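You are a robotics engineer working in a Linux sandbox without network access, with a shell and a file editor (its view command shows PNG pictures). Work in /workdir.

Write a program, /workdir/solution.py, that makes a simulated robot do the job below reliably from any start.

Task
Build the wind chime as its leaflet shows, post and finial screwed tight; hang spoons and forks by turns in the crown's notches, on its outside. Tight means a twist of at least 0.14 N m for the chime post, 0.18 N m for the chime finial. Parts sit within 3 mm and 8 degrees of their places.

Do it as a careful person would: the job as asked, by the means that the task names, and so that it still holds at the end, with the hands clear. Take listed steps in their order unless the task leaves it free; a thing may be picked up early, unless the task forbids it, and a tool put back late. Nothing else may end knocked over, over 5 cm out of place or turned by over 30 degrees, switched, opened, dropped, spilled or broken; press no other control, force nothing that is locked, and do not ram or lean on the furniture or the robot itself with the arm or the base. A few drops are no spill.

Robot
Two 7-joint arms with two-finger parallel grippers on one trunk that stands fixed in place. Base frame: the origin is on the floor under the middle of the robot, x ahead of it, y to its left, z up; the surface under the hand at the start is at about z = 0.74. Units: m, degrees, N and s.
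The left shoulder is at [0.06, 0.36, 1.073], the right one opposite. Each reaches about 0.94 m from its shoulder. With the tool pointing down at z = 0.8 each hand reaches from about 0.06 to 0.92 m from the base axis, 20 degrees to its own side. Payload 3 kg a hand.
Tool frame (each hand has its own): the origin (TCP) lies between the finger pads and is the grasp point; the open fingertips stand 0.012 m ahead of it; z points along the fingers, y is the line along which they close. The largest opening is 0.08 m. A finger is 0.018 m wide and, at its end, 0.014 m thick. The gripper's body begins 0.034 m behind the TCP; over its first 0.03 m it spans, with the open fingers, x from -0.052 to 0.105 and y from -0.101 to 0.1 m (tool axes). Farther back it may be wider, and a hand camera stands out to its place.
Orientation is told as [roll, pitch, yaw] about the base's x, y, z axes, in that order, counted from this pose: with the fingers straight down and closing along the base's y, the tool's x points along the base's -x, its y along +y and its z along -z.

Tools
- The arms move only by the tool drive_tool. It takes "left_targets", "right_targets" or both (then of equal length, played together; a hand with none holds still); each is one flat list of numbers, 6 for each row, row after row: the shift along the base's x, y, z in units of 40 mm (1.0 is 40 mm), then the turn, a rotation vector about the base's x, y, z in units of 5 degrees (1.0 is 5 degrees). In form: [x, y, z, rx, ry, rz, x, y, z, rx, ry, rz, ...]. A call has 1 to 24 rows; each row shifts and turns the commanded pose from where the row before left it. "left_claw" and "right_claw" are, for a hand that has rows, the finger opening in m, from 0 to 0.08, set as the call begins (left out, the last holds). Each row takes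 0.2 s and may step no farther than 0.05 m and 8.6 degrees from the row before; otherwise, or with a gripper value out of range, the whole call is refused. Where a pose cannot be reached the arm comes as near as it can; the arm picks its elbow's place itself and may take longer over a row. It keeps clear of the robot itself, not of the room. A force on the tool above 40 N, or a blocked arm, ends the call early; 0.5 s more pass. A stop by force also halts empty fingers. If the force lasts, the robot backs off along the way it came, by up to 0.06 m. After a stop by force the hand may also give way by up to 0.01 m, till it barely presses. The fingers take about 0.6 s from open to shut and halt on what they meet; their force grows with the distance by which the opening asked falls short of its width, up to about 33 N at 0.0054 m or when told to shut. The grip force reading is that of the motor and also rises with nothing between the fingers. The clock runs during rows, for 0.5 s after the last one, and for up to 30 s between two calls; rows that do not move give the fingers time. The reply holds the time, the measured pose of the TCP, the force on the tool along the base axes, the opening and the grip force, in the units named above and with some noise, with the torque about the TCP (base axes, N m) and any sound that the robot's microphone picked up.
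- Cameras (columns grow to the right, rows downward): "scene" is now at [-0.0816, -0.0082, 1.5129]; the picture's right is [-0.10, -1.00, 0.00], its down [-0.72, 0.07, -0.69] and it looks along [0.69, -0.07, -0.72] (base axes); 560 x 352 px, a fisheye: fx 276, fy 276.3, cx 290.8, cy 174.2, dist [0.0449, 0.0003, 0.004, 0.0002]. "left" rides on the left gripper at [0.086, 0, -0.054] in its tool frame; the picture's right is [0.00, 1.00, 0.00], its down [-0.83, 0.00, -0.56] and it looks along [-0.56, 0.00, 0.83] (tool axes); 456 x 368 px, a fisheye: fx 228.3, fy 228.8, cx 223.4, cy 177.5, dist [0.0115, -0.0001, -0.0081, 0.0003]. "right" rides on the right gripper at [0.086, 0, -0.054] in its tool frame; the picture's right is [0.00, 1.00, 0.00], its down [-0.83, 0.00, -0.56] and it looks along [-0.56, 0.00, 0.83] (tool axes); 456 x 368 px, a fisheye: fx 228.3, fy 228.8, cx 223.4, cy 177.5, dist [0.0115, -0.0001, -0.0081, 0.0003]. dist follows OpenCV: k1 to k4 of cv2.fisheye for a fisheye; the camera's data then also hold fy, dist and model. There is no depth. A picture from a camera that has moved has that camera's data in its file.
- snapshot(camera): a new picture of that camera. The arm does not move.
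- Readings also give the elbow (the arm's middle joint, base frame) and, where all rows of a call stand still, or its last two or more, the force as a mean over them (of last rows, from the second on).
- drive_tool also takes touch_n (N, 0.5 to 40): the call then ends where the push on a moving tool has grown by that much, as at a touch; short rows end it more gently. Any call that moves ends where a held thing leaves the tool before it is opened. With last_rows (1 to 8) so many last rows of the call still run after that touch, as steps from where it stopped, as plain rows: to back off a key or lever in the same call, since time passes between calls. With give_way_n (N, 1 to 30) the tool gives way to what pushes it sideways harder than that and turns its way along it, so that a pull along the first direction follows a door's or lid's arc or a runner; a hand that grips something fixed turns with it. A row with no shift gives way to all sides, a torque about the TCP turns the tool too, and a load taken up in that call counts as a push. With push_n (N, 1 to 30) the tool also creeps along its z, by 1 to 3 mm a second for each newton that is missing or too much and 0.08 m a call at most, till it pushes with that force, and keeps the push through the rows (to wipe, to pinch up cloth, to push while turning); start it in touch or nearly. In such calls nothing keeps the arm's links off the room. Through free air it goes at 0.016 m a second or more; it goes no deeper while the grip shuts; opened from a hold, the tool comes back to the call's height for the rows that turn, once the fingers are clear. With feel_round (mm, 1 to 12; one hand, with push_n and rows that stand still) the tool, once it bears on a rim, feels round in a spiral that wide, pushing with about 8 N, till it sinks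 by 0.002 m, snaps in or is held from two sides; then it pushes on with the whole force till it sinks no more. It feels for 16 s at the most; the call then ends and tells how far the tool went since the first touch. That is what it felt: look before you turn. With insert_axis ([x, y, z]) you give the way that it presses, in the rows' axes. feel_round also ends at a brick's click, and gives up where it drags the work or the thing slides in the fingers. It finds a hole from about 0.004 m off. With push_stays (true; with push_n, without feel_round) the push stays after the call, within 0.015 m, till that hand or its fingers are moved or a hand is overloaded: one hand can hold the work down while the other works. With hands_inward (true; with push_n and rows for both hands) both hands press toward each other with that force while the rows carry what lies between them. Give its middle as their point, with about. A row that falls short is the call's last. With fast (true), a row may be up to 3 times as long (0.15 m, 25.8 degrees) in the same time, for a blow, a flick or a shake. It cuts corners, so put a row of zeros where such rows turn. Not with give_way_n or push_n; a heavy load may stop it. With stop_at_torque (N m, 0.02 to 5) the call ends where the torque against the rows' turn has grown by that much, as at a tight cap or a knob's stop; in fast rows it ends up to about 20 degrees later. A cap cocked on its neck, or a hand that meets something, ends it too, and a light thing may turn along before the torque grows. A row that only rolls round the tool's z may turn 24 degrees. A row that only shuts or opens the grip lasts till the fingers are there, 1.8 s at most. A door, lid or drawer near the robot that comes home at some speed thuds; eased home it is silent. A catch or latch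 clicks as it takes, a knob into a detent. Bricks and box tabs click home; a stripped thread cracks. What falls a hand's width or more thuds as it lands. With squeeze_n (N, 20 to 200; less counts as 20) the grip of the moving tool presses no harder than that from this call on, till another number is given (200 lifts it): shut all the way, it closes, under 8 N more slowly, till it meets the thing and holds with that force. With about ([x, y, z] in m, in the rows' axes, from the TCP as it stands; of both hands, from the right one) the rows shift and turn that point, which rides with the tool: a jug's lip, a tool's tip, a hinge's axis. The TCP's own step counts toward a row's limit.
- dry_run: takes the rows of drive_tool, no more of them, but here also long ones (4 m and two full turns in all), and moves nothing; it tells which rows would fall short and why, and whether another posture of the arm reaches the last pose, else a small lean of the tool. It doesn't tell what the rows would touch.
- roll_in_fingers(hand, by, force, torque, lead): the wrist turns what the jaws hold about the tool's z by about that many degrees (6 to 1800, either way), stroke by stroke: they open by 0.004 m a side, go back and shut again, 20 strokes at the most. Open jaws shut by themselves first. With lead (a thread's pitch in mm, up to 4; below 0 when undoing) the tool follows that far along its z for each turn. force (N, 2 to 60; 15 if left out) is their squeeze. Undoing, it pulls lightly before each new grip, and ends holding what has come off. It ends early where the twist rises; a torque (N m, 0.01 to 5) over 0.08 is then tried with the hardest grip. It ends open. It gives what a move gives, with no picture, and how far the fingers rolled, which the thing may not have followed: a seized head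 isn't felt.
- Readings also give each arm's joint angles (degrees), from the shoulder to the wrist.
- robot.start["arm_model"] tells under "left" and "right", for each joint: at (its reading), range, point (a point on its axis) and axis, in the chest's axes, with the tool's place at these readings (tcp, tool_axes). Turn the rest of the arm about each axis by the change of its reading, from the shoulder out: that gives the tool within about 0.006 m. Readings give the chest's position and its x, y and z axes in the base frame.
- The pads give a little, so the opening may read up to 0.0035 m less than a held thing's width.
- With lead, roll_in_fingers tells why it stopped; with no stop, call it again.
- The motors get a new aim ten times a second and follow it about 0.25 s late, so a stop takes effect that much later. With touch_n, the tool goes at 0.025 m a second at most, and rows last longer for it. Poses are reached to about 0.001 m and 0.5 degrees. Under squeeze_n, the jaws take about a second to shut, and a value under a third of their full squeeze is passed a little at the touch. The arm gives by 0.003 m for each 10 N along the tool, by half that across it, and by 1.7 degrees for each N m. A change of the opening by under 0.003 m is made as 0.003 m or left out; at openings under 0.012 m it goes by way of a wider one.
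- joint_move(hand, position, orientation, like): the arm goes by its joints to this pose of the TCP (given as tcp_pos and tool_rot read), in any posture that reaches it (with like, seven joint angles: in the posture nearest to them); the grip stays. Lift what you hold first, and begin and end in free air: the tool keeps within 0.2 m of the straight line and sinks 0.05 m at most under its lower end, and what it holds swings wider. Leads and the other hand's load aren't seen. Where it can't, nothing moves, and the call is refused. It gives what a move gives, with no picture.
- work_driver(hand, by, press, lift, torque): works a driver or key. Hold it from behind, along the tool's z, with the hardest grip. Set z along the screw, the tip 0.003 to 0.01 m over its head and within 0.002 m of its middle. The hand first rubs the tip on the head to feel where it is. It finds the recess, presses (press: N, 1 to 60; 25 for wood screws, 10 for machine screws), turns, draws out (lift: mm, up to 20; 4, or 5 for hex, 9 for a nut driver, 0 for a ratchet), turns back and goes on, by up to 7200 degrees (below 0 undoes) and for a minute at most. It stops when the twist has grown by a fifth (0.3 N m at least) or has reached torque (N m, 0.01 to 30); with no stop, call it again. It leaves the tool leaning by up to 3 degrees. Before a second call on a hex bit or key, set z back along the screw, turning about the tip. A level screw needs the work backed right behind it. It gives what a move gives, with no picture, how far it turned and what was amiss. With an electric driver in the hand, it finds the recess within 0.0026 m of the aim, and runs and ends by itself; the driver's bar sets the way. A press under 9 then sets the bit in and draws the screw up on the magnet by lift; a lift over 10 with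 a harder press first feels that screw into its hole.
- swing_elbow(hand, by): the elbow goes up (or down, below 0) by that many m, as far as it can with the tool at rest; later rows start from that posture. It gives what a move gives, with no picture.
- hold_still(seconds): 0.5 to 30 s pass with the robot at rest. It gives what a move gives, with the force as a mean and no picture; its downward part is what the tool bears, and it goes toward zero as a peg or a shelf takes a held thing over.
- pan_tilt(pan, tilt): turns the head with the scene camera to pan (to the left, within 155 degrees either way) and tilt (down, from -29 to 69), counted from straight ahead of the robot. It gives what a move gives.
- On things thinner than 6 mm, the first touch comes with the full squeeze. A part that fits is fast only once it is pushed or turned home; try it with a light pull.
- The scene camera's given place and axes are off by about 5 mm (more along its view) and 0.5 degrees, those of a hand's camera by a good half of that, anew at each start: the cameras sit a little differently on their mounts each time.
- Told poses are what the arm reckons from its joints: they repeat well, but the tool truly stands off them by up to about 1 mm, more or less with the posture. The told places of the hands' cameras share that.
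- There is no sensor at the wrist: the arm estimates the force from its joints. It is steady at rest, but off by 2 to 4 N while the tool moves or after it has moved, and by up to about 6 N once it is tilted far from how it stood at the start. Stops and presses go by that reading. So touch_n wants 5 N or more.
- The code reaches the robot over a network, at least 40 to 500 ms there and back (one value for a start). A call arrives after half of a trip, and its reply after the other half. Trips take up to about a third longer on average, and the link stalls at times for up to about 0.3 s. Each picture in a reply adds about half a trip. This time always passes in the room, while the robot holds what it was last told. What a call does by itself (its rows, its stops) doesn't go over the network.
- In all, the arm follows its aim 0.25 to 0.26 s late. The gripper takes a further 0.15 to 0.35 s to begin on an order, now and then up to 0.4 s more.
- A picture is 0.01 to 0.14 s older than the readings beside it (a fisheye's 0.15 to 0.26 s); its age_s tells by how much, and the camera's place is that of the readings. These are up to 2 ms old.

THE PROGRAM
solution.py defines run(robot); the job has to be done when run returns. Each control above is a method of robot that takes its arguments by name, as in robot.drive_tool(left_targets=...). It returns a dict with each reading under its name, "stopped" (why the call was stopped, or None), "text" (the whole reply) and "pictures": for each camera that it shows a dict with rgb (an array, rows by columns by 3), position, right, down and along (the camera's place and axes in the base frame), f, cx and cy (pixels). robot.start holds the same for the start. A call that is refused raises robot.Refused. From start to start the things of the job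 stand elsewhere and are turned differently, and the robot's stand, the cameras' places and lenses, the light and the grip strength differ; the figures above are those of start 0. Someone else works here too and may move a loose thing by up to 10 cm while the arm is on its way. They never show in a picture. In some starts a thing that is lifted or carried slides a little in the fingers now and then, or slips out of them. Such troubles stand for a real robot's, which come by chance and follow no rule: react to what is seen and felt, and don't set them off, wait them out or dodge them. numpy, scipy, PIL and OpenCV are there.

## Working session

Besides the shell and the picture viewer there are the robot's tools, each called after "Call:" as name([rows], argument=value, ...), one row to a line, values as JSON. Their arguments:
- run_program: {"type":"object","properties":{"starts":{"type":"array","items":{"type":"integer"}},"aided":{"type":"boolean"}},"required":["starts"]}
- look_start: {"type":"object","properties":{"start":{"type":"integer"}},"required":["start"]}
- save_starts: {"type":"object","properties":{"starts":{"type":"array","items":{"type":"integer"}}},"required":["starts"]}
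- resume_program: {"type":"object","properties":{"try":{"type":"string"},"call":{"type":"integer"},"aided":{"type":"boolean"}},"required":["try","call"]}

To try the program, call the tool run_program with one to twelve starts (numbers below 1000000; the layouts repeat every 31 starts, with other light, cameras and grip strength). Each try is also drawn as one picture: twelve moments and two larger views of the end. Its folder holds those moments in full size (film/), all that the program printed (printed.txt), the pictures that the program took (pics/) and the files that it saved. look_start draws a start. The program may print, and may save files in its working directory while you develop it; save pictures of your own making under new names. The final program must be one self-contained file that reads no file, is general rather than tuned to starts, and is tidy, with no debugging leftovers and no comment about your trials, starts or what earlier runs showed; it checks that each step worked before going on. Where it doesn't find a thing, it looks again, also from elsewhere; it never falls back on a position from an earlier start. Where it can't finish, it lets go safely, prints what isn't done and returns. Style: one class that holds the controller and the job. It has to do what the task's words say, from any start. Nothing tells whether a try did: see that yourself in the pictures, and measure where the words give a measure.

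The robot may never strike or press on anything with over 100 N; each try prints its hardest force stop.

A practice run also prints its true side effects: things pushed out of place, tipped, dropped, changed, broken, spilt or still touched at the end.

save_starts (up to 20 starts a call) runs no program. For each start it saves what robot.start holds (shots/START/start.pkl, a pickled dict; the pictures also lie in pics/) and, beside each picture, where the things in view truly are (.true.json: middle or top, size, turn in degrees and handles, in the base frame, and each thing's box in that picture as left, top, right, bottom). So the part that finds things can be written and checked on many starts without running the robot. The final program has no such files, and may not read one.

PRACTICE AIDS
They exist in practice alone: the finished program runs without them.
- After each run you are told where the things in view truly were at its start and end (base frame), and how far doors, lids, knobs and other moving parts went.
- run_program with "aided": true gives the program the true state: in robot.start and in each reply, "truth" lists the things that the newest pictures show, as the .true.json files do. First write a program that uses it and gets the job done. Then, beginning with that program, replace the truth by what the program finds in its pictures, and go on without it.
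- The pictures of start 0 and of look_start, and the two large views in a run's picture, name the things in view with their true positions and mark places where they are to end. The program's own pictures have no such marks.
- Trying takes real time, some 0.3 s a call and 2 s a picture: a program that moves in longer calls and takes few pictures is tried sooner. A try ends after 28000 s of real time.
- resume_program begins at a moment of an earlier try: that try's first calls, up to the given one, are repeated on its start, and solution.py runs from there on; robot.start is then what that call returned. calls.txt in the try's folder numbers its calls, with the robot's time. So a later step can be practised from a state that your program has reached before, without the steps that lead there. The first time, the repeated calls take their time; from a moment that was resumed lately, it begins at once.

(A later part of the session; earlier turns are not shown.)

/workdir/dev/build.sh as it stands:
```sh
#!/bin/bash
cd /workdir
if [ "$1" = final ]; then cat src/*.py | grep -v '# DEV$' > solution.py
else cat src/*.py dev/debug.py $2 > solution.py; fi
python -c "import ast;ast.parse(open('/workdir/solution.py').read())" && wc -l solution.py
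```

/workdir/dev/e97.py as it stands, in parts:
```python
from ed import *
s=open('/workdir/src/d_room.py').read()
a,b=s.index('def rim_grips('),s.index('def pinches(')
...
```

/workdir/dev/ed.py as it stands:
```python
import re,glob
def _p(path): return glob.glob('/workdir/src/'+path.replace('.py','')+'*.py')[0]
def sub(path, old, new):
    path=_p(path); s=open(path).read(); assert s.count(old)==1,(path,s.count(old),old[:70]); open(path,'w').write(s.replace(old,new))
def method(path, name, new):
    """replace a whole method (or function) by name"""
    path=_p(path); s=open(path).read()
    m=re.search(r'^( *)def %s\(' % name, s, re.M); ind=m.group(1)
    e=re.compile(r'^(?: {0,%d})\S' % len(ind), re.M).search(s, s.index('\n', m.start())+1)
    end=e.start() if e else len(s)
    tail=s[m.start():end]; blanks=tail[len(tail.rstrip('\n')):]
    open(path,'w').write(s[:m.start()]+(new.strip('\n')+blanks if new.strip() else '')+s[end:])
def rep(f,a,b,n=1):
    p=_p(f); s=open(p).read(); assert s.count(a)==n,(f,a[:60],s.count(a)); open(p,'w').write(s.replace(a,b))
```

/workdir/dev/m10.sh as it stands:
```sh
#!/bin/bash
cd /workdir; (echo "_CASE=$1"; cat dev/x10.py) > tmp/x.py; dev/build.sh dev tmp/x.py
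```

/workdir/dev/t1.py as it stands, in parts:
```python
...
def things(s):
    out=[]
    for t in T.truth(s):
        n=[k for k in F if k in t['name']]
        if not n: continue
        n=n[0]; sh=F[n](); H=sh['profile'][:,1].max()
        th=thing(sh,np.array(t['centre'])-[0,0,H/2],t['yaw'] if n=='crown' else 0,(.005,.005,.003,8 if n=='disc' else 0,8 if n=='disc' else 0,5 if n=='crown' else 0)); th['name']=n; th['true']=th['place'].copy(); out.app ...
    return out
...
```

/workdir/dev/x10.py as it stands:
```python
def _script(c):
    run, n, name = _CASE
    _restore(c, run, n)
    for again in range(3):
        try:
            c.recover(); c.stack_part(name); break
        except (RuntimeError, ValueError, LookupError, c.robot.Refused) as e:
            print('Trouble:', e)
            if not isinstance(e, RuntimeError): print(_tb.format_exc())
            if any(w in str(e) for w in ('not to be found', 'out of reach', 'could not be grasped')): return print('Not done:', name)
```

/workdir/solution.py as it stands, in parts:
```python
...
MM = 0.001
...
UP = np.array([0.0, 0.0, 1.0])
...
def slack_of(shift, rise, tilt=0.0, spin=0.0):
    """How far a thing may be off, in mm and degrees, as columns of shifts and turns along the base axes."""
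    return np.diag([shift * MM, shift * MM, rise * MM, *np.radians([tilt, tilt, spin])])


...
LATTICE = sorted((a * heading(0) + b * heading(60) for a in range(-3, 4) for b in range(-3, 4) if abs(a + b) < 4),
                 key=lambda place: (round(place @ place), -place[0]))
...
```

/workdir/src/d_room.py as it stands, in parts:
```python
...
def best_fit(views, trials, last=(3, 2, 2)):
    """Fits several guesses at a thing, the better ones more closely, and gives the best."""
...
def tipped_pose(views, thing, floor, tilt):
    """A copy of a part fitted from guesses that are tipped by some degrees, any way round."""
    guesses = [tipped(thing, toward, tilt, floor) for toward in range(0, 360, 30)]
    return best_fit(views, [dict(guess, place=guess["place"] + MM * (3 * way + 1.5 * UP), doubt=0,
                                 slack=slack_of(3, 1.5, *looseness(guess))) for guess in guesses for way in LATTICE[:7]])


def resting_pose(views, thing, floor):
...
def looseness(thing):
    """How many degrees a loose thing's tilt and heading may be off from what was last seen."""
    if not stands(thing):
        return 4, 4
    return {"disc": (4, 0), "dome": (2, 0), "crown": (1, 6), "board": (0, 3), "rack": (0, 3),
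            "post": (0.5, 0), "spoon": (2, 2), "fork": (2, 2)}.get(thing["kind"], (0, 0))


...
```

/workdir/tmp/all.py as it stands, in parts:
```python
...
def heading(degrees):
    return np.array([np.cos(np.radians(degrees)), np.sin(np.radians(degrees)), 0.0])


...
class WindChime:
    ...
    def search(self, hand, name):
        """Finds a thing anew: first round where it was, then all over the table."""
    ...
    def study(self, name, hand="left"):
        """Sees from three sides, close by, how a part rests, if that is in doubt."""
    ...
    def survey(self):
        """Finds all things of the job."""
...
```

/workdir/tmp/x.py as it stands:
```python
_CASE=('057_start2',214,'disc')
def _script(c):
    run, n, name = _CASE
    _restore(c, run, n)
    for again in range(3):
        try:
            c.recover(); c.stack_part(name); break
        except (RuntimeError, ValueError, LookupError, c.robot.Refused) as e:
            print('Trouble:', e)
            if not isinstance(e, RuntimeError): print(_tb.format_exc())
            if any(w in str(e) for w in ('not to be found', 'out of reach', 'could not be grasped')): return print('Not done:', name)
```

View /workdir/tmp/a.png

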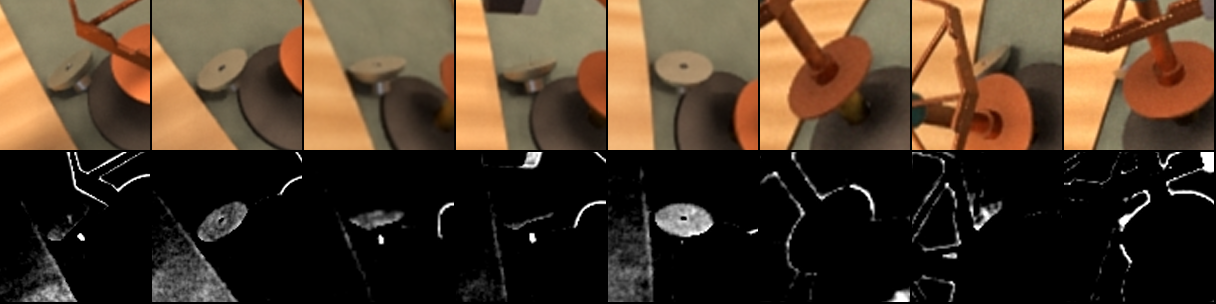

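```bash
cd /workdir; dev/m10.sh "('057_start2',214,'disc')"; cat dev/debug.py | head -90
```

```text
2470 solution.py


# ======== development wrapper
import pickle as _pk, time as _tm, traceback as _tb
np.set_printoptions(precision=4, suppress=True, linewidth=200)
_LOG = dict(views=[], n=0, depth=0, stage='')
def _fmt(a):
    if isinstance(a, np.ndarray): return str(a.round(4).tolist())
    if isinstance(a, (tuple, list)): return '(' + ','.join(_fmt(x) for x in a[:6]) + ')'
    if isinstance(a, (float, np.floating)): return '%.4g' % a
    if callable(a) or isinstance(a, dict): return '.'
    return str(a)
class _Robot:
    def __init__(s, r): s._r = r; s.start = r.start; s.Refused = r.Refused
    def __getattr__(s, n):
        def f(**k):
            r = getattr(s._r, n)(**k); _LOG['n'] += 1
            h = k.get('hand') or ('left' if 'left_targets' in k else 'right' if 'right_targets' in k else None)
            if 'truth' in r and n == 'snapshot': _LOG['truth'] = r['truth']
            if n != 'snapshot':
                extra = [l for l in r['text'].split('\n') if not l.startswith(('t:', 'left_', 'right_', 'chest', 'head', 'left joints', 'right joints'))]
                if h: print('      .%d %s %s t%.0f' % (_LOG['n'], n[:5], h[0], r['t']), r[h + '_tcp_pos'], r[h + '_tool_rot'], 'F', r[h + '_wrist_force'], 'Tz', r[h + '_ft_torque'][2], 'w', r[h + '_width'], r[h + '_grip_force'], 'q', *[round(x) for x in r[h + '_joint angles']])
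                for l in extra: print('    >>', _LOG['n'], l[:260])
            return r
        return f
def _wrap(name):
    old = getattr(WindChime, name)
    def f(self, *a, **k):
        print(' ' * _LOG['depth'] + '#%d' % _LOG['n'], name, *[_fmt(x) for x in a if not (isinstance(x, list) and x and isinstance(x[0], dict))])
        _LOG['depth'] += 1; was = _LOG['stage']; _LOG['stage'] = was + '/' + name + ''.join(' ' + x for x in a if isinstance(x, str))
        if _LOG['depth'] == 1: _pk.dump({k: ({n: {a: b for a, b in t.items() if a != 'views'} for n, t in v.items()} if k in ('things', 'held') else v) for k, v in self.__dict__.items() if k not in ('robot', 'reading', 'views')}, open('state_%d.pkl' % _LOG['n'], 'wb'))
        try: return old(self, *a, **k)
        finally: _LOG['depth'] -= 1; _LOG['stage'] = was
    setattr(WindChime, name, f)
_QUIET = 'run wrist_bend at_ease check_grip headroom piece_grip held_lengthwise facing guesses face_hook bends_back off_wall twist find_wall chime_in_place askew grounded aside_grip free_ground follow part_grip ceiling first_notch route pose outward attitude width drive shift move settle fingers rest reaches floor obstacles boxes room best_grip note let_go hung_at build_in spot_margins all_round travel hover look in_hand note_held holds upright identify overview attempt steps'.split()
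for _n in [n for n in vars(WindChime) if not n.startswith('_') and n not in _QUIET]: _wrap(_n)
_look = WindChime.look
def _look2(self, hand):
    v = _look(self, hand)
    strip = lambda t: {k: x for k, x in t.items() if k in ('kind', 'place', 'axes', 'name')}
    _LOG['views'].append(dict(n=_LOG['n'], stage=_LOG['stage'], hand=hand, pic=_LOG['pic'], tcp=v['tcp'], tool=v['tool'], width=v['width'], mount=list(self.mount[hand]), cloth=v['cloth'],
        things={n: strip(t) for n, t in self.things.items()}, held={h: strip(t) for h, t in self.held.items()}, truth=_LOG.pop('truth', None)))
    print('      view', len(_LOG['views']) - 1)
    return v
WindChime.look = _look2
_mv = make_view
def make_view(picture, *a):
    _LOG['pic'] = picture
    return _mv(picture, *a)
def run(robot):
    import contextlib, io
    r = _Robot(robot)
    if 'left' not in r.start.get('pictures', {}) or 'right' not in r.start['pictures'] or 'arm_model' not in r.start:
        r.start = dict(r.start, pictures={h: robot.snapshot(camera=h)['pictures'][h] for h in SIDE}, arm_model=_pk.load(open('/workdir/shots/0/start.pkl', 'rb'))['arm_model'])
    c = WindChime(r); t0 = _tm.process_time(); o = io.StringIO(); end = ''
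    with contextlib.redirect_stdout(o):
        try: _script(c)
        except Exception: end = _tb.format_exc(); print(end)
    open('log.txt', 'w').write(o.getvalue())
    print(*[l for l in o.getvalue().split('\n') if l.startswith(('Not done', 'Trouble')) and 'slipped' not in l], end[-160:], 'END cpu %.0f' % (_tm.process_time() - t0), sep='\n')
    for k in range(0, len(_LOG['views']), 50): _pk.dump(_LOG['views'][k:k + 50], open('views%02d.pkl' % (k // 50), 'wb'))
def _restore(c, run, n):
    c.__dict__.update(_pk.load(open('/workdir/runs/%s/state_%d.pkl' % (run, n), 'rb')))
    for t in list(c.things.values()) + list(c.held.values()): t['shape'] = SHAPES[t['kind'].split("'")[0]]
    L = sum((_pk.load(open(f, 'rb')) for f in sorted(__import__('glob').glob('/workdir/runs/%s/views*.pkl' % run))), [])
    c.views = {h: [_mv(r['pic'], r['tcp'], r['tool'], r['width'], c.mount[h], c.cloth[h]) for r in L if r['stage'] == '/survey' and r['hand'] == h] for h in SIDE}
    c.doubtful.add('finial')
def _script(c): c.run()
```

Call:
resume_program(try="057_start2", call=214, aided=true)

```text
start 2: the program ran to its end; ended at 639 s after 135 calls; force stops 0; side effects: none; picture: runs/063_start2/film.png
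truly, at the start (base frame, m): chime foot middle [0.774, -0.035, 0.757], turned 63.0 degrees; clapper disc middle [0.654, 0.303, 0.756], turned -107.0 degrees; copper tube middle [0.825, 0.315, 0.783], turned -90.0 degrees; chime bead middle [0.768, 0.315, 0.758], turned -90.0 degrees; copper crown middle [0.85, 0.19, 0.757], turned -90.0 degrees; chime bead middle [0.718, 0.391, 0.75], turned -24.0 degrees; chime dome middle [0.735, 0.197, 0.761], turned -2.0 degrees; chime spoon middle [0.709, -0.187, 0.831], turned -88.0 degrees; chime fork middle [0.79, -0.212, 0.831], turned -88.0 degrees; chime spoon middle [0.71, -0.241, 0.831], turned -88.0 degrees; chime fork middle [0.791, -0.266, 0.831], turned -88.0 degrees; chime spoon middle [0.712, -0.295, 0.831], turned -88.0 degrees; chime fork middle [0.793, -0.32, 0.831], turned -88.0 degrees; chime spoon middle [0.714, -0.349, 0.831], turned -88.0 degrees; chime fork middle [0.795, -0.374, 0.831], turned -88.0 degrees; chime post middle [0.895, 0.315, 0.864], turned -90.0 degrees
truly, at the end (base frame, m): chime foot middle [0.646, -0.013, 0.757], turned 47.0 degrees; clapper disc middle [0.647, -0.013, 0.82], turned -130.0 degrees; copper tube middle [0.825, 0.315, 0.783], turned -90.0 degrees; chime bead middle [0.768, 0.315, 0.758], turned -90.0 degrees; copper crown middle [0.85, 0.19, 0.757], turned -90.0 degrees; chime bead middle [0.718, 0.391, 0.75], turned -24.0 degrees; chime dome middle [0.735, 0.197, 0.761], turned -2.0 degrees; chime spoon middle [0.709, -0.187, 0.831], turned -88.0 degrees; chime fork middle [0.79, -0.212, 0.831], turned -88.0 degrees; chime spoon middle [0.71, -0.241, 0.831], turned -88.0 degrees; chime fork middle [0.791, -0.266, 0.831], turned -88.0 degrees; chime spoon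 middle [0.712, -0.295, 0.831], turned -88.0 degrees; chime fork middle [0.793, -0.32, 0.831], turned -88.0 degrees; chime spoon middle [0.714, -0.349, 0.831], turned -88.0 degrees; chime fork middle [0.795, -0.374, 0.831], turned -88.0 degrees; chime post middle [0.646, -0.013, 0.878], turned -122.0 degrees

END cpu 10
```

```bash
cd /workdir
cat > dev/x11.py <<'E'
def _script(c):
    c.survey()
    for name in ('crown', 'disc', 'dome'):
        was = c.things[name]
        c.things[name] = dict(was, place=was['place'] + 0.07 * heading(len(name) * 100))
        try:
            c.search('left', name); c.study(name)
        except RuntimeError as e: print('Trouble:', e)
        t = c.things[name]
        print('Trouble? no: %s off %s tilt was %.0f now %.0f sup %.2f' % (name, ((t['place'] - was['place']) * 1000).round(1), np.degrees(np.arccos(min(was['axes'][2, 2], 1))), np.degrees(np.arccos(min(t['axes'][2, 2], 1))), t['support']))
E
dev/build.sh dev dev/x11.py
```

```text
2469 solution.py
```

Call:
run_program(starts=[3,9,21], aided=true)

```text
start 3: the program ran to its end; ended at 168 s after 77 calls; force stops 0; side effects: none; picture: runs/064_start3/film.png
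truly, at the start (base frame, m): chime foot middle [0.794, -0.169, 0.757], turned -95.0 degrees; clapper disc middle [0.694, 0.263, 0.748], turned 96.0 degrees; copper tube middle [0.772, 0.15, 0.783], turned -91.0 degrees; chime bead middle [0.608, 0.217, 0.75], turned 95.0 degrees; copper crown middle [0.795, 0.025, 0.757], turned -91.0 degrees; chime bead middle [0.669, 0.146, 0.758], turned 4.0 degrees; chime dome middle [0.664, 0.002, 0.761], turned -91.0 degrees; chime spoon middle [0.683, -0.36, 0.831], turned -118.0 degrees; chime fork middle [0.741, -0.422, 0.831], turned -118.0 degrees; chime spoon middle [0.658, -0.408, 0.831], turned -118.0 degrees; chime fork middle [0.716, -0.47, 0.831], turned -118.0 degrees; chime spoon middle [0.633, -0.456, 0.831], turned -118.0 degrees; chime fork middle [0.691, -0.518, 0.831], turned -118.0 degrees; chime spoon middle [0.608, -0.504, 0.831], turned -118.0 degrees; chime fork middle [0.666, -0.566, 0.831], turned -118.0 degrees; chime post middle [0.842, 0.149, 0.864], turned -91.0 degrees
truly, at the end (base frame, m): chime foot middle [0.794, -0.169, 0.757], turned -95.0 degrees; clapper disc middle [0.694, 0.263, 0.748], turned 96.0 degrees; copper tube middle [0.772, 0.15, 0.783], turned -91.0 degrees; chime bead middle [0.608, 0.217, 0.75], turned 95.0 degrees; copper crown middle [0.795, 0.025, 0.757], turned -91.0 degrees; chime bead middle [0.669, 0.146, 0.758], turned 4.0 degrees; chime dome middle [0.664, 0.002, 0.761], turned -91.0 degrees; chime spoon middle [0.683, -0.36, 0.831], turned -118.0 degrees; chime fork middle [0.741, -0.422, 0.831], turned -118.0 degrees; chime spoon middle [0.658, -0.408, 0.831], turned -118.0 degrees; chime fork middle [0.716, -0.47, 0.831], turned -118.0 degrees; chime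 spoon middle [0.633, -0.456, 0.831], turned -118.0 degrees; chime fork middle [0.691, -0.518, 0.831], turned -118.0 degrees; chime spoon middle [0.608, -0.504, 0.831], turned -118.0 degrees; chime fork middle [0.666, -0.566, 0.831], turned -118.0 degrees; chime post middle [0.842, 0.149, 0.864], turned -91.0 degrees
Trouble? no: crown off [-0.2  0.2  1.2] tilt was 1 now 1 sup 0.56
Trouble? no: disc off [-0.2  0.8  1.8] tilt was 1 now 0 sup 0.58
Trouble? no: dome off [-1.1 -0.1  2.5] tilt was 1 now 0 sup 0.46

END cpu 60

start 9: the program ran to its end; ended at 199 s after 77 calls; force stops 0; side effects: none; picture: runs/064_start9/film.png
truly, at the start (base frame, m): chime foot middle [0.712, -0.096, 0.757], turned -179.0 degrees; clapper disc middle [0.581, 0.291, 0.756], turned 46.0 degrees; copper tube middle [0.775, 0.265, 0.783], turned -90.0 degrees; chime bead middle [0.69, 0.344, 0.75], turned -158.0 degrees; copper crown middle [0.8, 0.14, 0.757], turned -90.0 degrees; chime bead middle [0.582, 0.19, 0.758], turned -122.0 degrees; chime dome middle [0.67, 0.115, 0.761], turned -90.0 degrees; chime spoon middle [0.69, -0.239, 0.831], turned -112.0 degrees; chime fork middle [0.753, -0.295, 0.831], turned -112.0 degrees; chime spoon middle [0.669, -0.289, 0.831], turned -112.0 degrees; chime fork middle [0.733, -0.345, 0.831], turned -112.0 degrees; chime spoon middle [0.649, -0.339, 0.831], turned -112.0 degrees; chime fork middle [0.713, -0.395, 0.831], turned -112.0 degrees; chime spoon middle [0.629, -0.389, 0.831], turned -112.0 degrees; chime fork middle [0.693, -0.445, 0.831], turned -112.0 degrees; chime post middle [0.845, 0.265, 0.864], turned -90.0 degrees
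truly, at the end (base frame, m): chime foot middle [0.712, -0.096, 0.757], turned -179.0 degrees; clapper disc middle [0.581, 0.291, 0.756], turned 46.0 degrees; copper tube middle [0.775, 0.265, 0.783], turned -90.0 degrees; chime bead middle [0.69, 0.344, 0.75], turned -158.0 degrees; copper crown middle [0.8, 0.14, 0.757], turned -90.0 degrees; chime bead middle [0.582, 0.19, 0.758], turned -122.0 degrees; chime dome middle [0.67, 0.115, 0.761], turned -90.0 degrees; chime spoon middle [0.69, -0.239, 0.831], turned -112.0 degrees; chime fork middle [0.753, -0.295, 0.831], turned -112.0 degrees; chime spoon middle [0.669, -0.289, 0.831], turned -112.0 degrees; chime fork middle [0.733, -0.345, 0.831], turned -112.0 degrees; chime spoon middle [0.649, -0.339, 0.831], turned -112.0 degrees; chime fork middle [0.713, -0.395, 0.831], turned -112.0 degrees; chime spoon middle [0.629, -0.389, 0.831], turned -112.0 degrees; chime fork middle [0.693, -0.445, 0.831], turned -112.0 degrees; chime post middle [0.845, 0.265, 0.864], turned -90.0 degrees
Trouble? no: crown off [0.4 0.2 0.4] tilt was 0 now 0 sup 0.57
Trouble? no: disc off [ 0.3 -0.2  0.5] tilt was 1 now 0 sup 0.55
Trouble? no: dome off [ 0.3 -0.2  0. ] tilt was 1 now 1 sup 0.48

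END cpu 69

start 21: the program ran to its end; ended at 176 s after 77 calls; force stops 0; side effects: none; picture: runs/064_start21/film.png
truly, at the start (base frame, m): chime foot middle [0.733, -0.013, 0.757], turned -10.0 degrees; clapper disc middle [0.595, 0.344, 0.756], turned -75.0 degrees; copper tube middle [0.766, 0.331, 0.783], turned -82.0 degrees; chime bead middle [0.681, 0.319, 0.758], turned -171.0 degrees; copper crown middle [0.809, 0.211, 0.757], turned -82.0 degrees; chime bead middle [0.63, 0.273, 0.758], turned 91.0 degrees; chime dome middle [0.666, 0.19, 0.761], turned -154.0 degrees; chime spoon middle [0.69, -0.144, 0.831], turned -91.0 degrees; chime fork middle [0.77, -0.173, 0.831], turned -91.0 degrees; chime spoon middle [0.689, -0.198, 0.831], turned -91.0 degrees; chime fork middle [0.769, -0.227, 0.831], turned -91.0 degrees; chime spoon middle [0.688, -0.252, 0.831], turned -91.0 degrees; chime fork middle [0.768, -0.281, 0.831], turned -91.0 degrees; chime spoon middle [0.688, -0.306, 0.831], turned -91.0 degrees; chime fork middle [0.767, -0.335, 0.831], turned -91.0 degrees; chime post middle [0.836, 0.341, 0.864], turned -82.0 degrees
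truly, at the end (base frame, m): chime foot middle [0.733, -0.013, 0.757], turned -10.0 degrees; clapper disc middle [0.595, 0.344, 0.756], turned -75.0 degrees; copper tube middle [0.766, 0.331, 0.783], turned -82.0 degrees; chime bead middle [0.681, 0.319, 0.758], turned -171.0 degrees; copper crown middle [0.809, 0.211, 0.757], turned -82.0 degrees; chime bead middle [0.63, 0.273, 0.758], turned 91.0 degrees; chime dome middle [0.666, 0.19, 0.761], turned -154.0 degrees; chime spoon middle [0.69, -0.144, 0.831], turned -91.0 degrees; chime fork middle [0.77, -0.173, 0.831], turned -91.0 degrees; chime spoon middle [0.689, -0.198, 0.831], turned -91.0 degrees; chime fork middle [0.769, -0.227, 0.831], turned -91.0 degrees; chime spoon middle [0.688, -0.252, 0.831], turned -91.0 degrees; chime fork middle [0.768, -0.281, 0.831], turned -91.0 degrees; chime spoon middle [0.688, -0.306, 0.831], turned -91.0 degrees; chime fork middle [0.767, -0.335, 0.831], turned -91.0 degrees; chime post middle [0.836, 0.341, 0.864], turned -82.0 degrees
Trouble? no: crown off [ 0.8 -0.2 -0.6] tilt was 1 now 0 sup 0.55
Trouble? no: disc off [-0.   0.2  0.6] tilt was 0 now 0 sup 0.51
Trouble? no: dome off [ 0.8 -0.4  0.1] tilt was 0 now 1 sup 0.44

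END cpu 67
```

```bash
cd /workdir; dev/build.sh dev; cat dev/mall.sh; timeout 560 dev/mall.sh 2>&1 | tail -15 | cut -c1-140
```

```text
2459 solution.py
#!/bin/bash
cd /workdir/dev; python mock.py -kTrouble 0 | cut -c1-400 | tee ../tmp/m0.txt | grep -q FAIL && { cat ../tmp/m0.txt; exit; }
(python mock.py -kTrouble $(seq 1 15) > ../tmp/m1.txt 2>&1 &  python mock.py -kTrouble $(seq 16 30) > ../tmp/m2.txt 2>&1; wait)
cat ../tmp/m[012].txt | grep -v '^$' > ../tmp/m.txt; grep -c . ../tmp/m.txt; head -1 ../tmp/m.txt | cut -c1-100; grep -v '^[0-9]* t[0-9]* n[0-9]* cpu[0-9]* *$' ../tmp/m.txt | cut -c1-240 | head -8
31
0 t1347 n485 cpu6  
```

```bash
cd /workdir; dev/build.sh final; rm -rf src_065; cp -r src src_065; cp solution.py tmp/final_065.py
awk 'length>120' solution.py | wc -l; grep -n -i "DEV\b\|truth\|start [0-9]\|trial run\|open(" solution.py | head; grep -n "print(" solution.py
python - <<'E'
import ast,re
s=open('/workdir/solution.py').read()
t=ast.parse(s)
names=[n.name for n in ast.walk(t) if isinstance(n,ast.FunctionDef)]
names+=[x.id for n in t.body if isinstance(n,ast.Assign) for y in n.targets for x in ast.walk(y) if isinstance(x,ast.Name)]
print('unused:',[n for n in set(names) if len(re.findall(r'\b'+n+r'\b',s))<2])
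E
python -m pyflakes solution.py 2>&1 | head -5
```

```text
2366 solution.py
1
2348:                print("Trouble:", trouble)
2362:            print("Not done:", ", ".join(step[0] for step in steps))
unused: ['__init__']
python3.13: No module named pyflakes
```

```bash
cd /workdir; awk 'length>120 {print FILENAME":"FNR": "$0}' solution.py; grep -n "#" solution.py | grep -v "# ---" | cut -c1-150 | head -60
```

```text
solution.py:603:                                  slack=slack_of(3, 1.5, *looseness(guess))) for guess in guesses for way in LATTICE[:7]])
524:# Height of the grasp point over a thing's base, and the thing's width there.
527:# Other grasp points and widths: the bowl or the tines, and further places along a spoon or fork.
530:# Tilts at which a part may come to rest after a fall.
532:# Where the flat parts show their colour (weight 1), and where they don't (-1).
535:# What goes on the post, with the height of its base over the foot's.
539:# How far the post's ledge lies under its tip, and the finial's knurl over its base.
541:# Places round a guess, a step apart, the nearest first.
544:# In the rack's axes: a place between two spoons at which its rail can be held, and the tops of the handles.
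617:    handicap = 0 if thing["kind"] == "crown" else 0.07  # with its hub hidden, a part has fewer edges to miss
887:# Where the hands pass a spoon or fork to each other, and the heading from the right hand to the left.
889:EMPTY = 0.0008  # the opening under which shut fingers hold nothing
892:# What each hand has to find, what it first takes its bearings from, and its turned views as (yaw, y).
908:        self.things = {}  # by name, in the base frame
909:        self.held = {}  # by hand, in the tool frame
910:        self.built = []  # the names of what sits on the foot
911:        self.racked = set(SLOTS)  # the names of what hangs in the rack
912:        self.lost = []  # the hands and names of what has slipped and is yet to be found
913:        self.rack_home = None  # where the rack belongs, while it is slid aside
914:        self.vacated = []  # places and radii where the first pictures show things that may be moved
915:        self.misses = collections.Counter()  # by name, how often a fallen thing was reached for in vain
916:        self.notches = {}  # for each spoon and fork, the yaw at which the right hand hooks it on
917:        self.doubtful = {"finial"}  # the names of parts that may rest in any way
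918:        self.studied = []  # the hands whose cameras are closely calibrated
919:        self.wall = min(self.pose("right")[0][1] - 0.11, -0.53)  # how far to the right the room is known to be free
1459:                if "fallen" in thing and 0.005 < self.width(hand) < 0.01:  # the handle narrows
1886:            if depth < -0.0025 and not level:  # the part hangs lower in the fingers than it seemed
```

```bash
cd /workdir/dev; python - <<'E'
from ed import rep
rep('d_room.py','''    return best_fit(views, [dict(guess, place=guess["place"] + MM * (3 * way + 1.5 * UP), doubt=0,
                                 slack=slack_of(3, 1.5, *looseness(guess))) for guess in guesses for way in LATTICE[:7]])
''','''    return best_fit(views, [dict(guess, place=guess["place"] + MM * (3 * way + 1.5 * UP), doubt=0,
                                 slack=slack_of(3, 1.5, *looseness(guess)))
                            for guess in guesses for way in LATTICE[:7]])
''')
E
cd ..; dev/build.sh final; rm -rf src_065; cp -r src src_065; cp solution.py tmp/final_065.py; awk 'length>120' solution.py | wc -l; md5sum solution.py
```

```text
2367 solution.py
0
5569e60b311c8018f9755e6de435f103  solution.py
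```

Call:
run_program(starts=[125,126,127,128,129])

```text
start 125: the program ran to its end; ended at 1651 s after 879 calls; force stops 0; side effects: none; picture: runs/065_start125/film.png
truly, at the start (base frame, m): chime foot middle [0.782, -0.082, 0.757], turned -112.0 degrees; clapper disc middle [0.64, 0.245, 0.756], turned -90.0 degrees; copper tube middle [0.775, 0.265, 0.783], turned -90.0 degrees; chime bead middle [0.601, 0.356, 0.75], turned -62.0 degrees; copper crown middle [0.8, 0.14, 0.757], turned -90.0 degrees; chime bead middle [0.558, 0.167, 0.75], turned -101.0 degrees; chime dome middle [0.67, 0.115, 0.761], turned -90.0 degrees; chime spoon middle [0.66, -0.266, 0.831], turned -84.0 degrees; chime fork middle [0.743, -0.285, 0.831], turned -84.0 degrees; chime spoon middle [0.666, -0.319, 0.831], turned -84.0 degrees; chime fork middle [0.748, -0.339, 0.831], turned -84.0 degrees; chime spoon middle [0.671, -0.373, 0.831], turned -84.0 degrees; chime fork middle [0.754, -0.392, 0.831], turned -84.0 degrees; chime spoon middle [0.677, -0.427, 0.831], turned -84.0 degrees; chime fork middle [0.76, -0.446, 0.831], turned -84.0 degrees; chime post middle [0.845, 0.265, 0.864], turned -90.0 degrees
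truly, at the end (base frame, m): chime foot middle [0.603, -0.031, 0.757], turned -133.0 degrees; clapper disc middle [0.603, -0.031, 0.82], turned -179.0 degrees; copper tube middle [0.603, -0.031, 0.863], turned -175.0 degrees; chime bead middle [0.603, -0.031, 0.908], turned -50.0 degrees; copper crown middle [0.603, -0.031, 0.927], turned -104.0 degrees; chime bead middle [0.603, -0.031, 0.946], turned -137.0 degrees; chime dome middle [0.603, -0.031, 0.969], turned -15.0 degrees; chime spoon middle [0.534, -0.014, 0.884], turned -104.0 degrees; chime fork middle [0.566, 0.029, 0.884], turned -150.0 degrees; chime spoon middle [0.586, -0.1, 0.884], turned -14.0 degrees; chime fork middle [0.543, -0.067, 0.884], turned -62.0 degrees; chime spoon middle [0.672, -0.048, 0.884], turned 75.0 degrees; chime fork middle [0.639, -0.092, 0.884], turned 29.0 degrees; chime spoon middle [0.619, 0.034, 0.884], turned 165.0 degrees; chime fork middle [0.663, 0.005, 0.884], turned 119.0 degrees; chime post middle [0.603, -0.031, 0.878], turned -148.0 degrees

start 126: the program ran to its end; ended at 1763 s after 826 calls; force stops 0; side effects: none; picture: runs/065_start126/film.png
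truly, at the start (base frame, m): chime foot middle [0.774, -0.035, 0.757], turned 63.0 degrees; clapper disc middle [0.654, 0.303, 0.756], turned -107.0 degrees; copper tube middle [0.825, 0.315, 0.783], turned -90.0 degrees; chime bead middle [0.768, 0.315, 0.758], turned -90.0 degrees; copper crown middle [0.85, 0.19, 0.757], turned -90.0 degrees; chime bead middle [0.718, 0.391, 0.75], turned -24.0 degrees; chime dome middle [0.735, 0.197, 0.761], turned -2.0 degrees; chime spoon middle [0.709, -0.187, 0.831], turned -88.0 degrees; chime fork middle [0.79, -0.212, 0.831], turned -88.0 degrees; chime spoon middle [0.71, -0.241, 0.831], turned -88.0 degrees; chime fork middle [0.791, -0.266, 0.831], turned -88.0 degrees; chime spoon middle [0.712, -0.295, 0.831], turned -88.0 degrees; chime fork middle [0.793, -0.32, 0.831], turned -88.0 degrees; chime spoon middle [0.714, -0.349, 0.831], turned -88.0 degrees; chime fork middle [0.795, -0.374, 0.831], turned -88.0 degrees; chime post middle [0.895, 0.315, 0.864], turned -90.0 degrees
truly, at the end (base frame, m): chime foot middle [0.644, -0.011, 0.757], turned 3.0 degrees; clapper disc middle [0.644, -0.011, 0.82], turned 140.0 degrees; copper tube middle [0.644, -0.011, 0.863], turned -178.0 degrees; chime bead middle [0.644, -0.011, 0.908], turned 178.0 degrees; copper crown middle [0.644, -0.012, 0.927], turned -101.0 degrees; chime bead middle [0.644, -0.012, 0.946], turned -131.0 degrees; chime dome middle [0.644, -0.011, 0.969], turned -22.0 degrees; chime spoon middle [0.605, 0.046, 0.884], turned -146.0 degrees; chime fork middle [0.789, -0.213, 0.831], turned -87.0 degrees; chime spoon middle [0.585, -0.051, 0.884], turned -57.0 degrees; chime fork middle [0.791, -0.267, 0.831], turned -87.0 degrees;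 chime spoon middle [0.684, -0.07, 0.884], turned 34.0 degrees; chime fork middle [0.793, -0.321, 0.831], turned -88.0 degrees; chime spoon middle [0.679, 0.014, 0.889], turned 127.0 degrees; chime fork middle [0.795, -0.375, 0.831], turned -88.0 degrees; chime post middle [0.644, -0.011, 0.878], turned -165.0 degrees
Trouble: the spoon 4 does not hang on the crown
Trouble: the right arm touches something
Trouble: the right arm touches something
Trouble: the right arm touches something
Trouble: the right arm touches something
Trouble: the right arm touches something
Trouble: the right arm touches something
Not done: hang spoon 4, hang fork 1, hang fork 2, hang fork 3, hang fork 4, put back the rack, take the hand clear

start 127: the program ran to its end; ended at 1689 s after 807 calls; force stops 0; side effects: none; picture: runs/065_start127/film.png
truly, at the start (base frame, m): chime foot middle [0.794, -0.169, 0.757], turned -95.0 degrees; clapper disc middle [0.694, 0.263, 0.748], turned 96.0 degrees; copper tube middle [0.772, 0.15, 0.783], turned -91.0 degrees; chime bead middle [0.608, 0.217, 0.75], turned 95.0 degrees; copper crown middle [0.795, 0.025, 0.757], turned -91.0 degrees; chime bead middle [0.669, 0.146, 0.758], turned 4.0 degrees; chime dome middle [0.664, 0.002, 0.761], turned -91.0 degrees; chime spoon middle [0.683, -0.36, 0.831], turned -118.0 degrees; chime fork middle [0.741, -0.422, 0.831], turned -118.0 degrees; chime spoon middle [0.658, -0.408, 0.831], turned -118.0 degrees; chime fork middle [0.716, -0.47, 0.831], turned -118.0 degrees; chime spoon middle [0.633, -0.456, 0.831], turned -118.0 degrees; chime fork middle [0.691, -0.518, 0.831], turned -118.0 degrees; chime spoon middle [0.608, -0.504, 0.831], turned -118.0 degrees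; chime fork middle [0.666, -0.566, 0.831], turned -118.0 degrees; chime post middle [0.842, 0.149, 0.864], turned -91.0 degrees
truly, at the end (base frame, m): chime foot middle [0.601, -0.141, 0.757], turned -92.0 degrees; clapper disc middle [0.601, -0.14, 0.82], turned -6.0 degrees; copper tube middle [0.601, -0.141, 0.863], turned 173.0 degrees; chime bead middle [0.601, -0.141, 0.946], turned 143.0 degrees; copper crown middle [0.601, -0.141, 0.927], turned -113.0 degrees; chime bead middle [0.601, -0.141, 0.908], turned 29.0 degrees; chime dome middle [0.601, -0.141, 0.969], turned -37.0 degrees; chime spoon middle [0.537, -0.114, 0.884], turned -113.0 degrees; chime fork middle [0.575, -0.076, 0.884], turned -159.0 degrees; chime spoon middle [0.574, -0.206, 0.884], turned -23.0 degrees; chime fork middle [0.535, -0.168, 0.884], turned -69.0 degrees; chime spoon middle [0.665, -0.169, 0.884], turned 67.0 degrees; chime fork middle [0.626, -0.206, 0.884], turned 21.0 degrees; chime spoon middle [0.629, -0.077, 0.884], turned 157.0 degrees; chime fork middle [0.666, -0.116, 0.884], turned 111.0 degrees; chime post middle [0.601, -0.141, 0.878], turned -120.0 degrees

start 128: the program ran to its end; ended at 2861 s after 1251 calls; force stops 0; side effects: none; picture: runs/065_start128/film.png
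truly, at the start (base frame, m): chime foot middle [0.781, -0.027, 0.757], turned -145.0 degrees; clapper disc middle [0.619, 0.351, 0.755], turned -4.0 degrees; copper tube middle [0.824, 0.323, 0.783], turned -88.0 degrees; chime bead middle [0.761, 0.423, 0.75], turned 64.0 degrees; copper crown middle [0.853, 0.199, 0.757], turned -88.0 degrees; chime bead middle [0.66, 0.218, 0.758], turned -88.0 degrees; chime dome middle [0.724, 0.17, 0.761], turned -88.0 degrees; chime spoon middle [0.774, -0.214, 0.831], turned -90.0 degrees; chime fork middle [0.854, -0.241, 0.831], turned -90.0 degrees; chime spoon middle [0.774, -0.268, 0.831], turned -90.0 degrees; chime fork middle [0.855, -0.295, 0.831], turned -90.0 degrees; chime spoon middle [0.775, -0.322, 0.831], turned -90.0 degrees; chime fork middle [0.855, -0.349, 0.831], turned -90.0 degrees; chime spoon middle [0.775, -0.376, 0.831], turned -90.0 degrees; chime fork middle [0.856, -0.403, 0.831], turned -90.0 degrees; chime post middle [0.894, 0.325, 0.864], turned -88.0 degrees
truly, at the end (base frame, m): chime foot middle [0.646, -0.049, 0.757], turned -157.0 degrees; clapper disc middle [0.646, -0.048, 0.82], turned -87.0 degrees; copper tube middle [0.646, -0.049, 0.863], turned -178.0 degrees; chime bead middle [0.646, -0.049, 0.946], turned 22.0 degrees; copper crown middle [0.646, -0.049, 0.927], turned -104.0 degrees; chime bead middle [0.646, -0.048, 0.908], turned -121.0 degrees; chime dome middle [0.646, -0.048, 0.969], turned -105.0 degrees; chime spoon middle [0.61, 0.011, 0.884], turned -149.0 degrees; chime fork middle [0.663, 0.02, 0.884], turned 169.0 degrees; chime spoon middle [0.586, -0.084, 0.884], turned -58.0 degrees; chime fork middle [0.578, -0.032, 0.884], turned -103.0 degrees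; chime spoon middle [0.681, -0.107, 0.884], turned 35.0 degrees; chime fork middle [0.63, -0.117, 0.884], turned -13.0 degrees; chime spoon middle [0.706, -0.012, 0.884], turned 122.0 degrees; chime fork middle [0.784, -0.281, 0.831], turned -85.0 degrees; chime post middle [0.646, -0.049, 0.878], turned -137.0 degrees
Trouble: the dome slipped out of the fingers
Trouble: the fork 4 does not hang on the crown
Trouble: the right arm touches something
Trouble: the fork 4 is not to be found
Trouble: the fork 4 is not to be found
Trouble: the fork 4 is not to be found
Trouble: the right arm touches something
Trouble: the fork 4 is not to be found
Not done: hang fork 4, put back the rack, take the hand clear

start 129: the program ran to its end; ended at 1844 s after 821 calls; force stops 0; side effects: none; picture: runs/065_start129/film.png
truly, at the start (base frame, m): chime foot middle [0.763, -0.027, 0.757], turned 87.0 degrees; clapper disc middle [0.596, 0.314, 0.756], turned -95.0 degrees; copper tube middle [0.772, 0.337, 0.783], turned -75.0 degrees; chime bead middle [0.672, 0.237, 0.758], turned 16.0 degrees; copper crown middle [0.827, 0.222, 0.757], turned -75.0 degrees; chime bead middle [0.716, 0.298, 0.758], turned -102.0 degrees; chime dome middle [0.708, 0.165, 0.761], turned -75.0 degrees; chime spoon middle [0.715, -0.178, 0.831], turned -95.0 degrees; chime fork middle [0.793, -0.212, 0.831], turned -95.0 degrees; chime spoon middle [0.711, -0.231, 0.831], turned -95.0 degrees; chime fork middle [0.788, -0.266, 0.831], turned -95.0 degrees; chime spoon middle [0.706, -0.285, 0.831], turned -95.0 degrees; chime fork middle [0.783, -0.32, 0.831], turned -95.0 degrees; chime spoon middle [0.701, -0.339, 0.831], turned -95.0 degrees; chime fork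 middle [0.779, -0.374, 0.831], turned -95.0 degrees; chime post middle [0.839, 0.355, 0.864], turned -75.0 degrees
truly, at the end (base frame, m): chime foot middle [0.604, 0.008, 0.757], turned 97.0 degrees; clapper disc middle [0.605, 0.008, 0.82], turned -176.0 degrees; copper tube middle [0.605, 0.008, 0.863], turned -176.0 degrees; chime bead middle [0.605, 0.008, 0.946], turned -11.0 degrees; copper crown middle [0.605, 0.008, 0.927], turned -105.0 degrees; chime bead middle [0.604, 0.008, 0.908], turned -135.0 degrees; chime dome middle [0.605, 0.008, 0.969], turned -17.0 degrees; chime spoon middle [0.536, 0.026, 0.884], turned -105.0 degrees; chime fork middle [0.569, 0.069, 0.884], turned -150.0 degrees; chime spoon middle [0.587, -0.061, 0.884], turned -15.0 degrees; chime fork middle [0.544, -0.028, 0.884], turned -61.0 degrees; chime spoon middle [0.673, -0.01, 0.884], turned 75.0 degrees; chime fork middle [0.64, -0.053, 0.884], turned 31.0 degrees; chime spoon middle [0.623, 0.076, 0.884], turned 165.0 degrees; chime fork middle [0.665, 0.043, 0.884], turned 118.0 degrees; chime post middle [0.604, 0.008, 0.878], turned -112.0 degrees
```

```bash
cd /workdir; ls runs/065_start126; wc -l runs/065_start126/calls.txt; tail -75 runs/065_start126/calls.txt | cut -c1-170
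```

```text
calls.txt
film
film.png
pics
printed.txt
solution.py
826 runs/065_start126/calls.txt
752 1597.0 s drive_tool
753 1600.4 s drive_tool
754 1600.5 s snapshot
755 1608.4 s drive_tool
756 1609.5 s drive_tool
757 1611.3 s drive_tool
758 1611.4 s snapshot
759 1614.8 s drive_tool
760 1614.9 s snapshot
761 1618.3 s drive_tool
762 1618.4 s snapshot
763 1626.0 s drive_tool
764 1628.0 s drive_tool
765 1629.7 s drive_tool
766 1631.5 s drive_tool
767 1634.4 s joint_move
768 1635.5 s drive_tool
769 1640.9 s drive_tool
770 1643.1 s drive_tool
771 1644.3 s drive_tool
772 1644.3 s snapshot
773 1649.8 s drive_tool
774 1652.0 s drive_tool
775 1653.2 s drive_tool
776 1653.3 s snapshot
777 1654.8 s drive_tool
778 1660.2 s drive_tool
779 1661.1 s drive_tool
780 1661.2 s snapshot
781 1662.3 s drive_tool
782 1665.6 s drive_tool
783 1666.8 s drive_tool
784 1666.9 s snapshot
785 1667.9 s drive_tool
786 1671.3 s drive_tool
787 1672.3 s drive_tool
788 1672.3 s snapshot
789 1682.9 s drive_tool
790 1688.4 s drive_tool
791 1689.4 s drive_tool
792 1691.2 s drive_tool
793 1691.2 s snapshot
794 1694.7 s drive_tool
795 1694.8 s snapshot
796 1698.2 s drive_tool
797 1698.3 s snapshot
798 1705.8 s drive_tool
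799 1711.2 s drive_tool
800 1712.6 s drive_tool
801 1713.6 s drive_tool
802 1713.7 s snapshot
803 1714.9 s drive_tool
804 1718.3 s drive_tool
805 1719.5 s drive_tool
806 1719.6 s snapshot
807 1720.7 s drive_tool
808 1724.0 s drive_tool
809 1724.1 s snapshot
810 1729.5 s drive_tool
811 1734.9 s drive_tool
812 1736.5 s drive_tool
813 1737.7 s drive_tool
814 1737.8 s snapshot
815 1741.2 s drive_tool
816 1742.2 s drive_tool
817 1742.3 s snapshot
818 1743.4 s drive_tool
819 1746.8 s drive_tool
820 1746.8 s snapshot
821 1750.3 s drive_tool
822 1753.6 s drive_tool
823 1755.9 s drive_tool
824 1757.7 s drive_tool
825 1759.5 s drive_tool
826 1762.7 s joint_move
```

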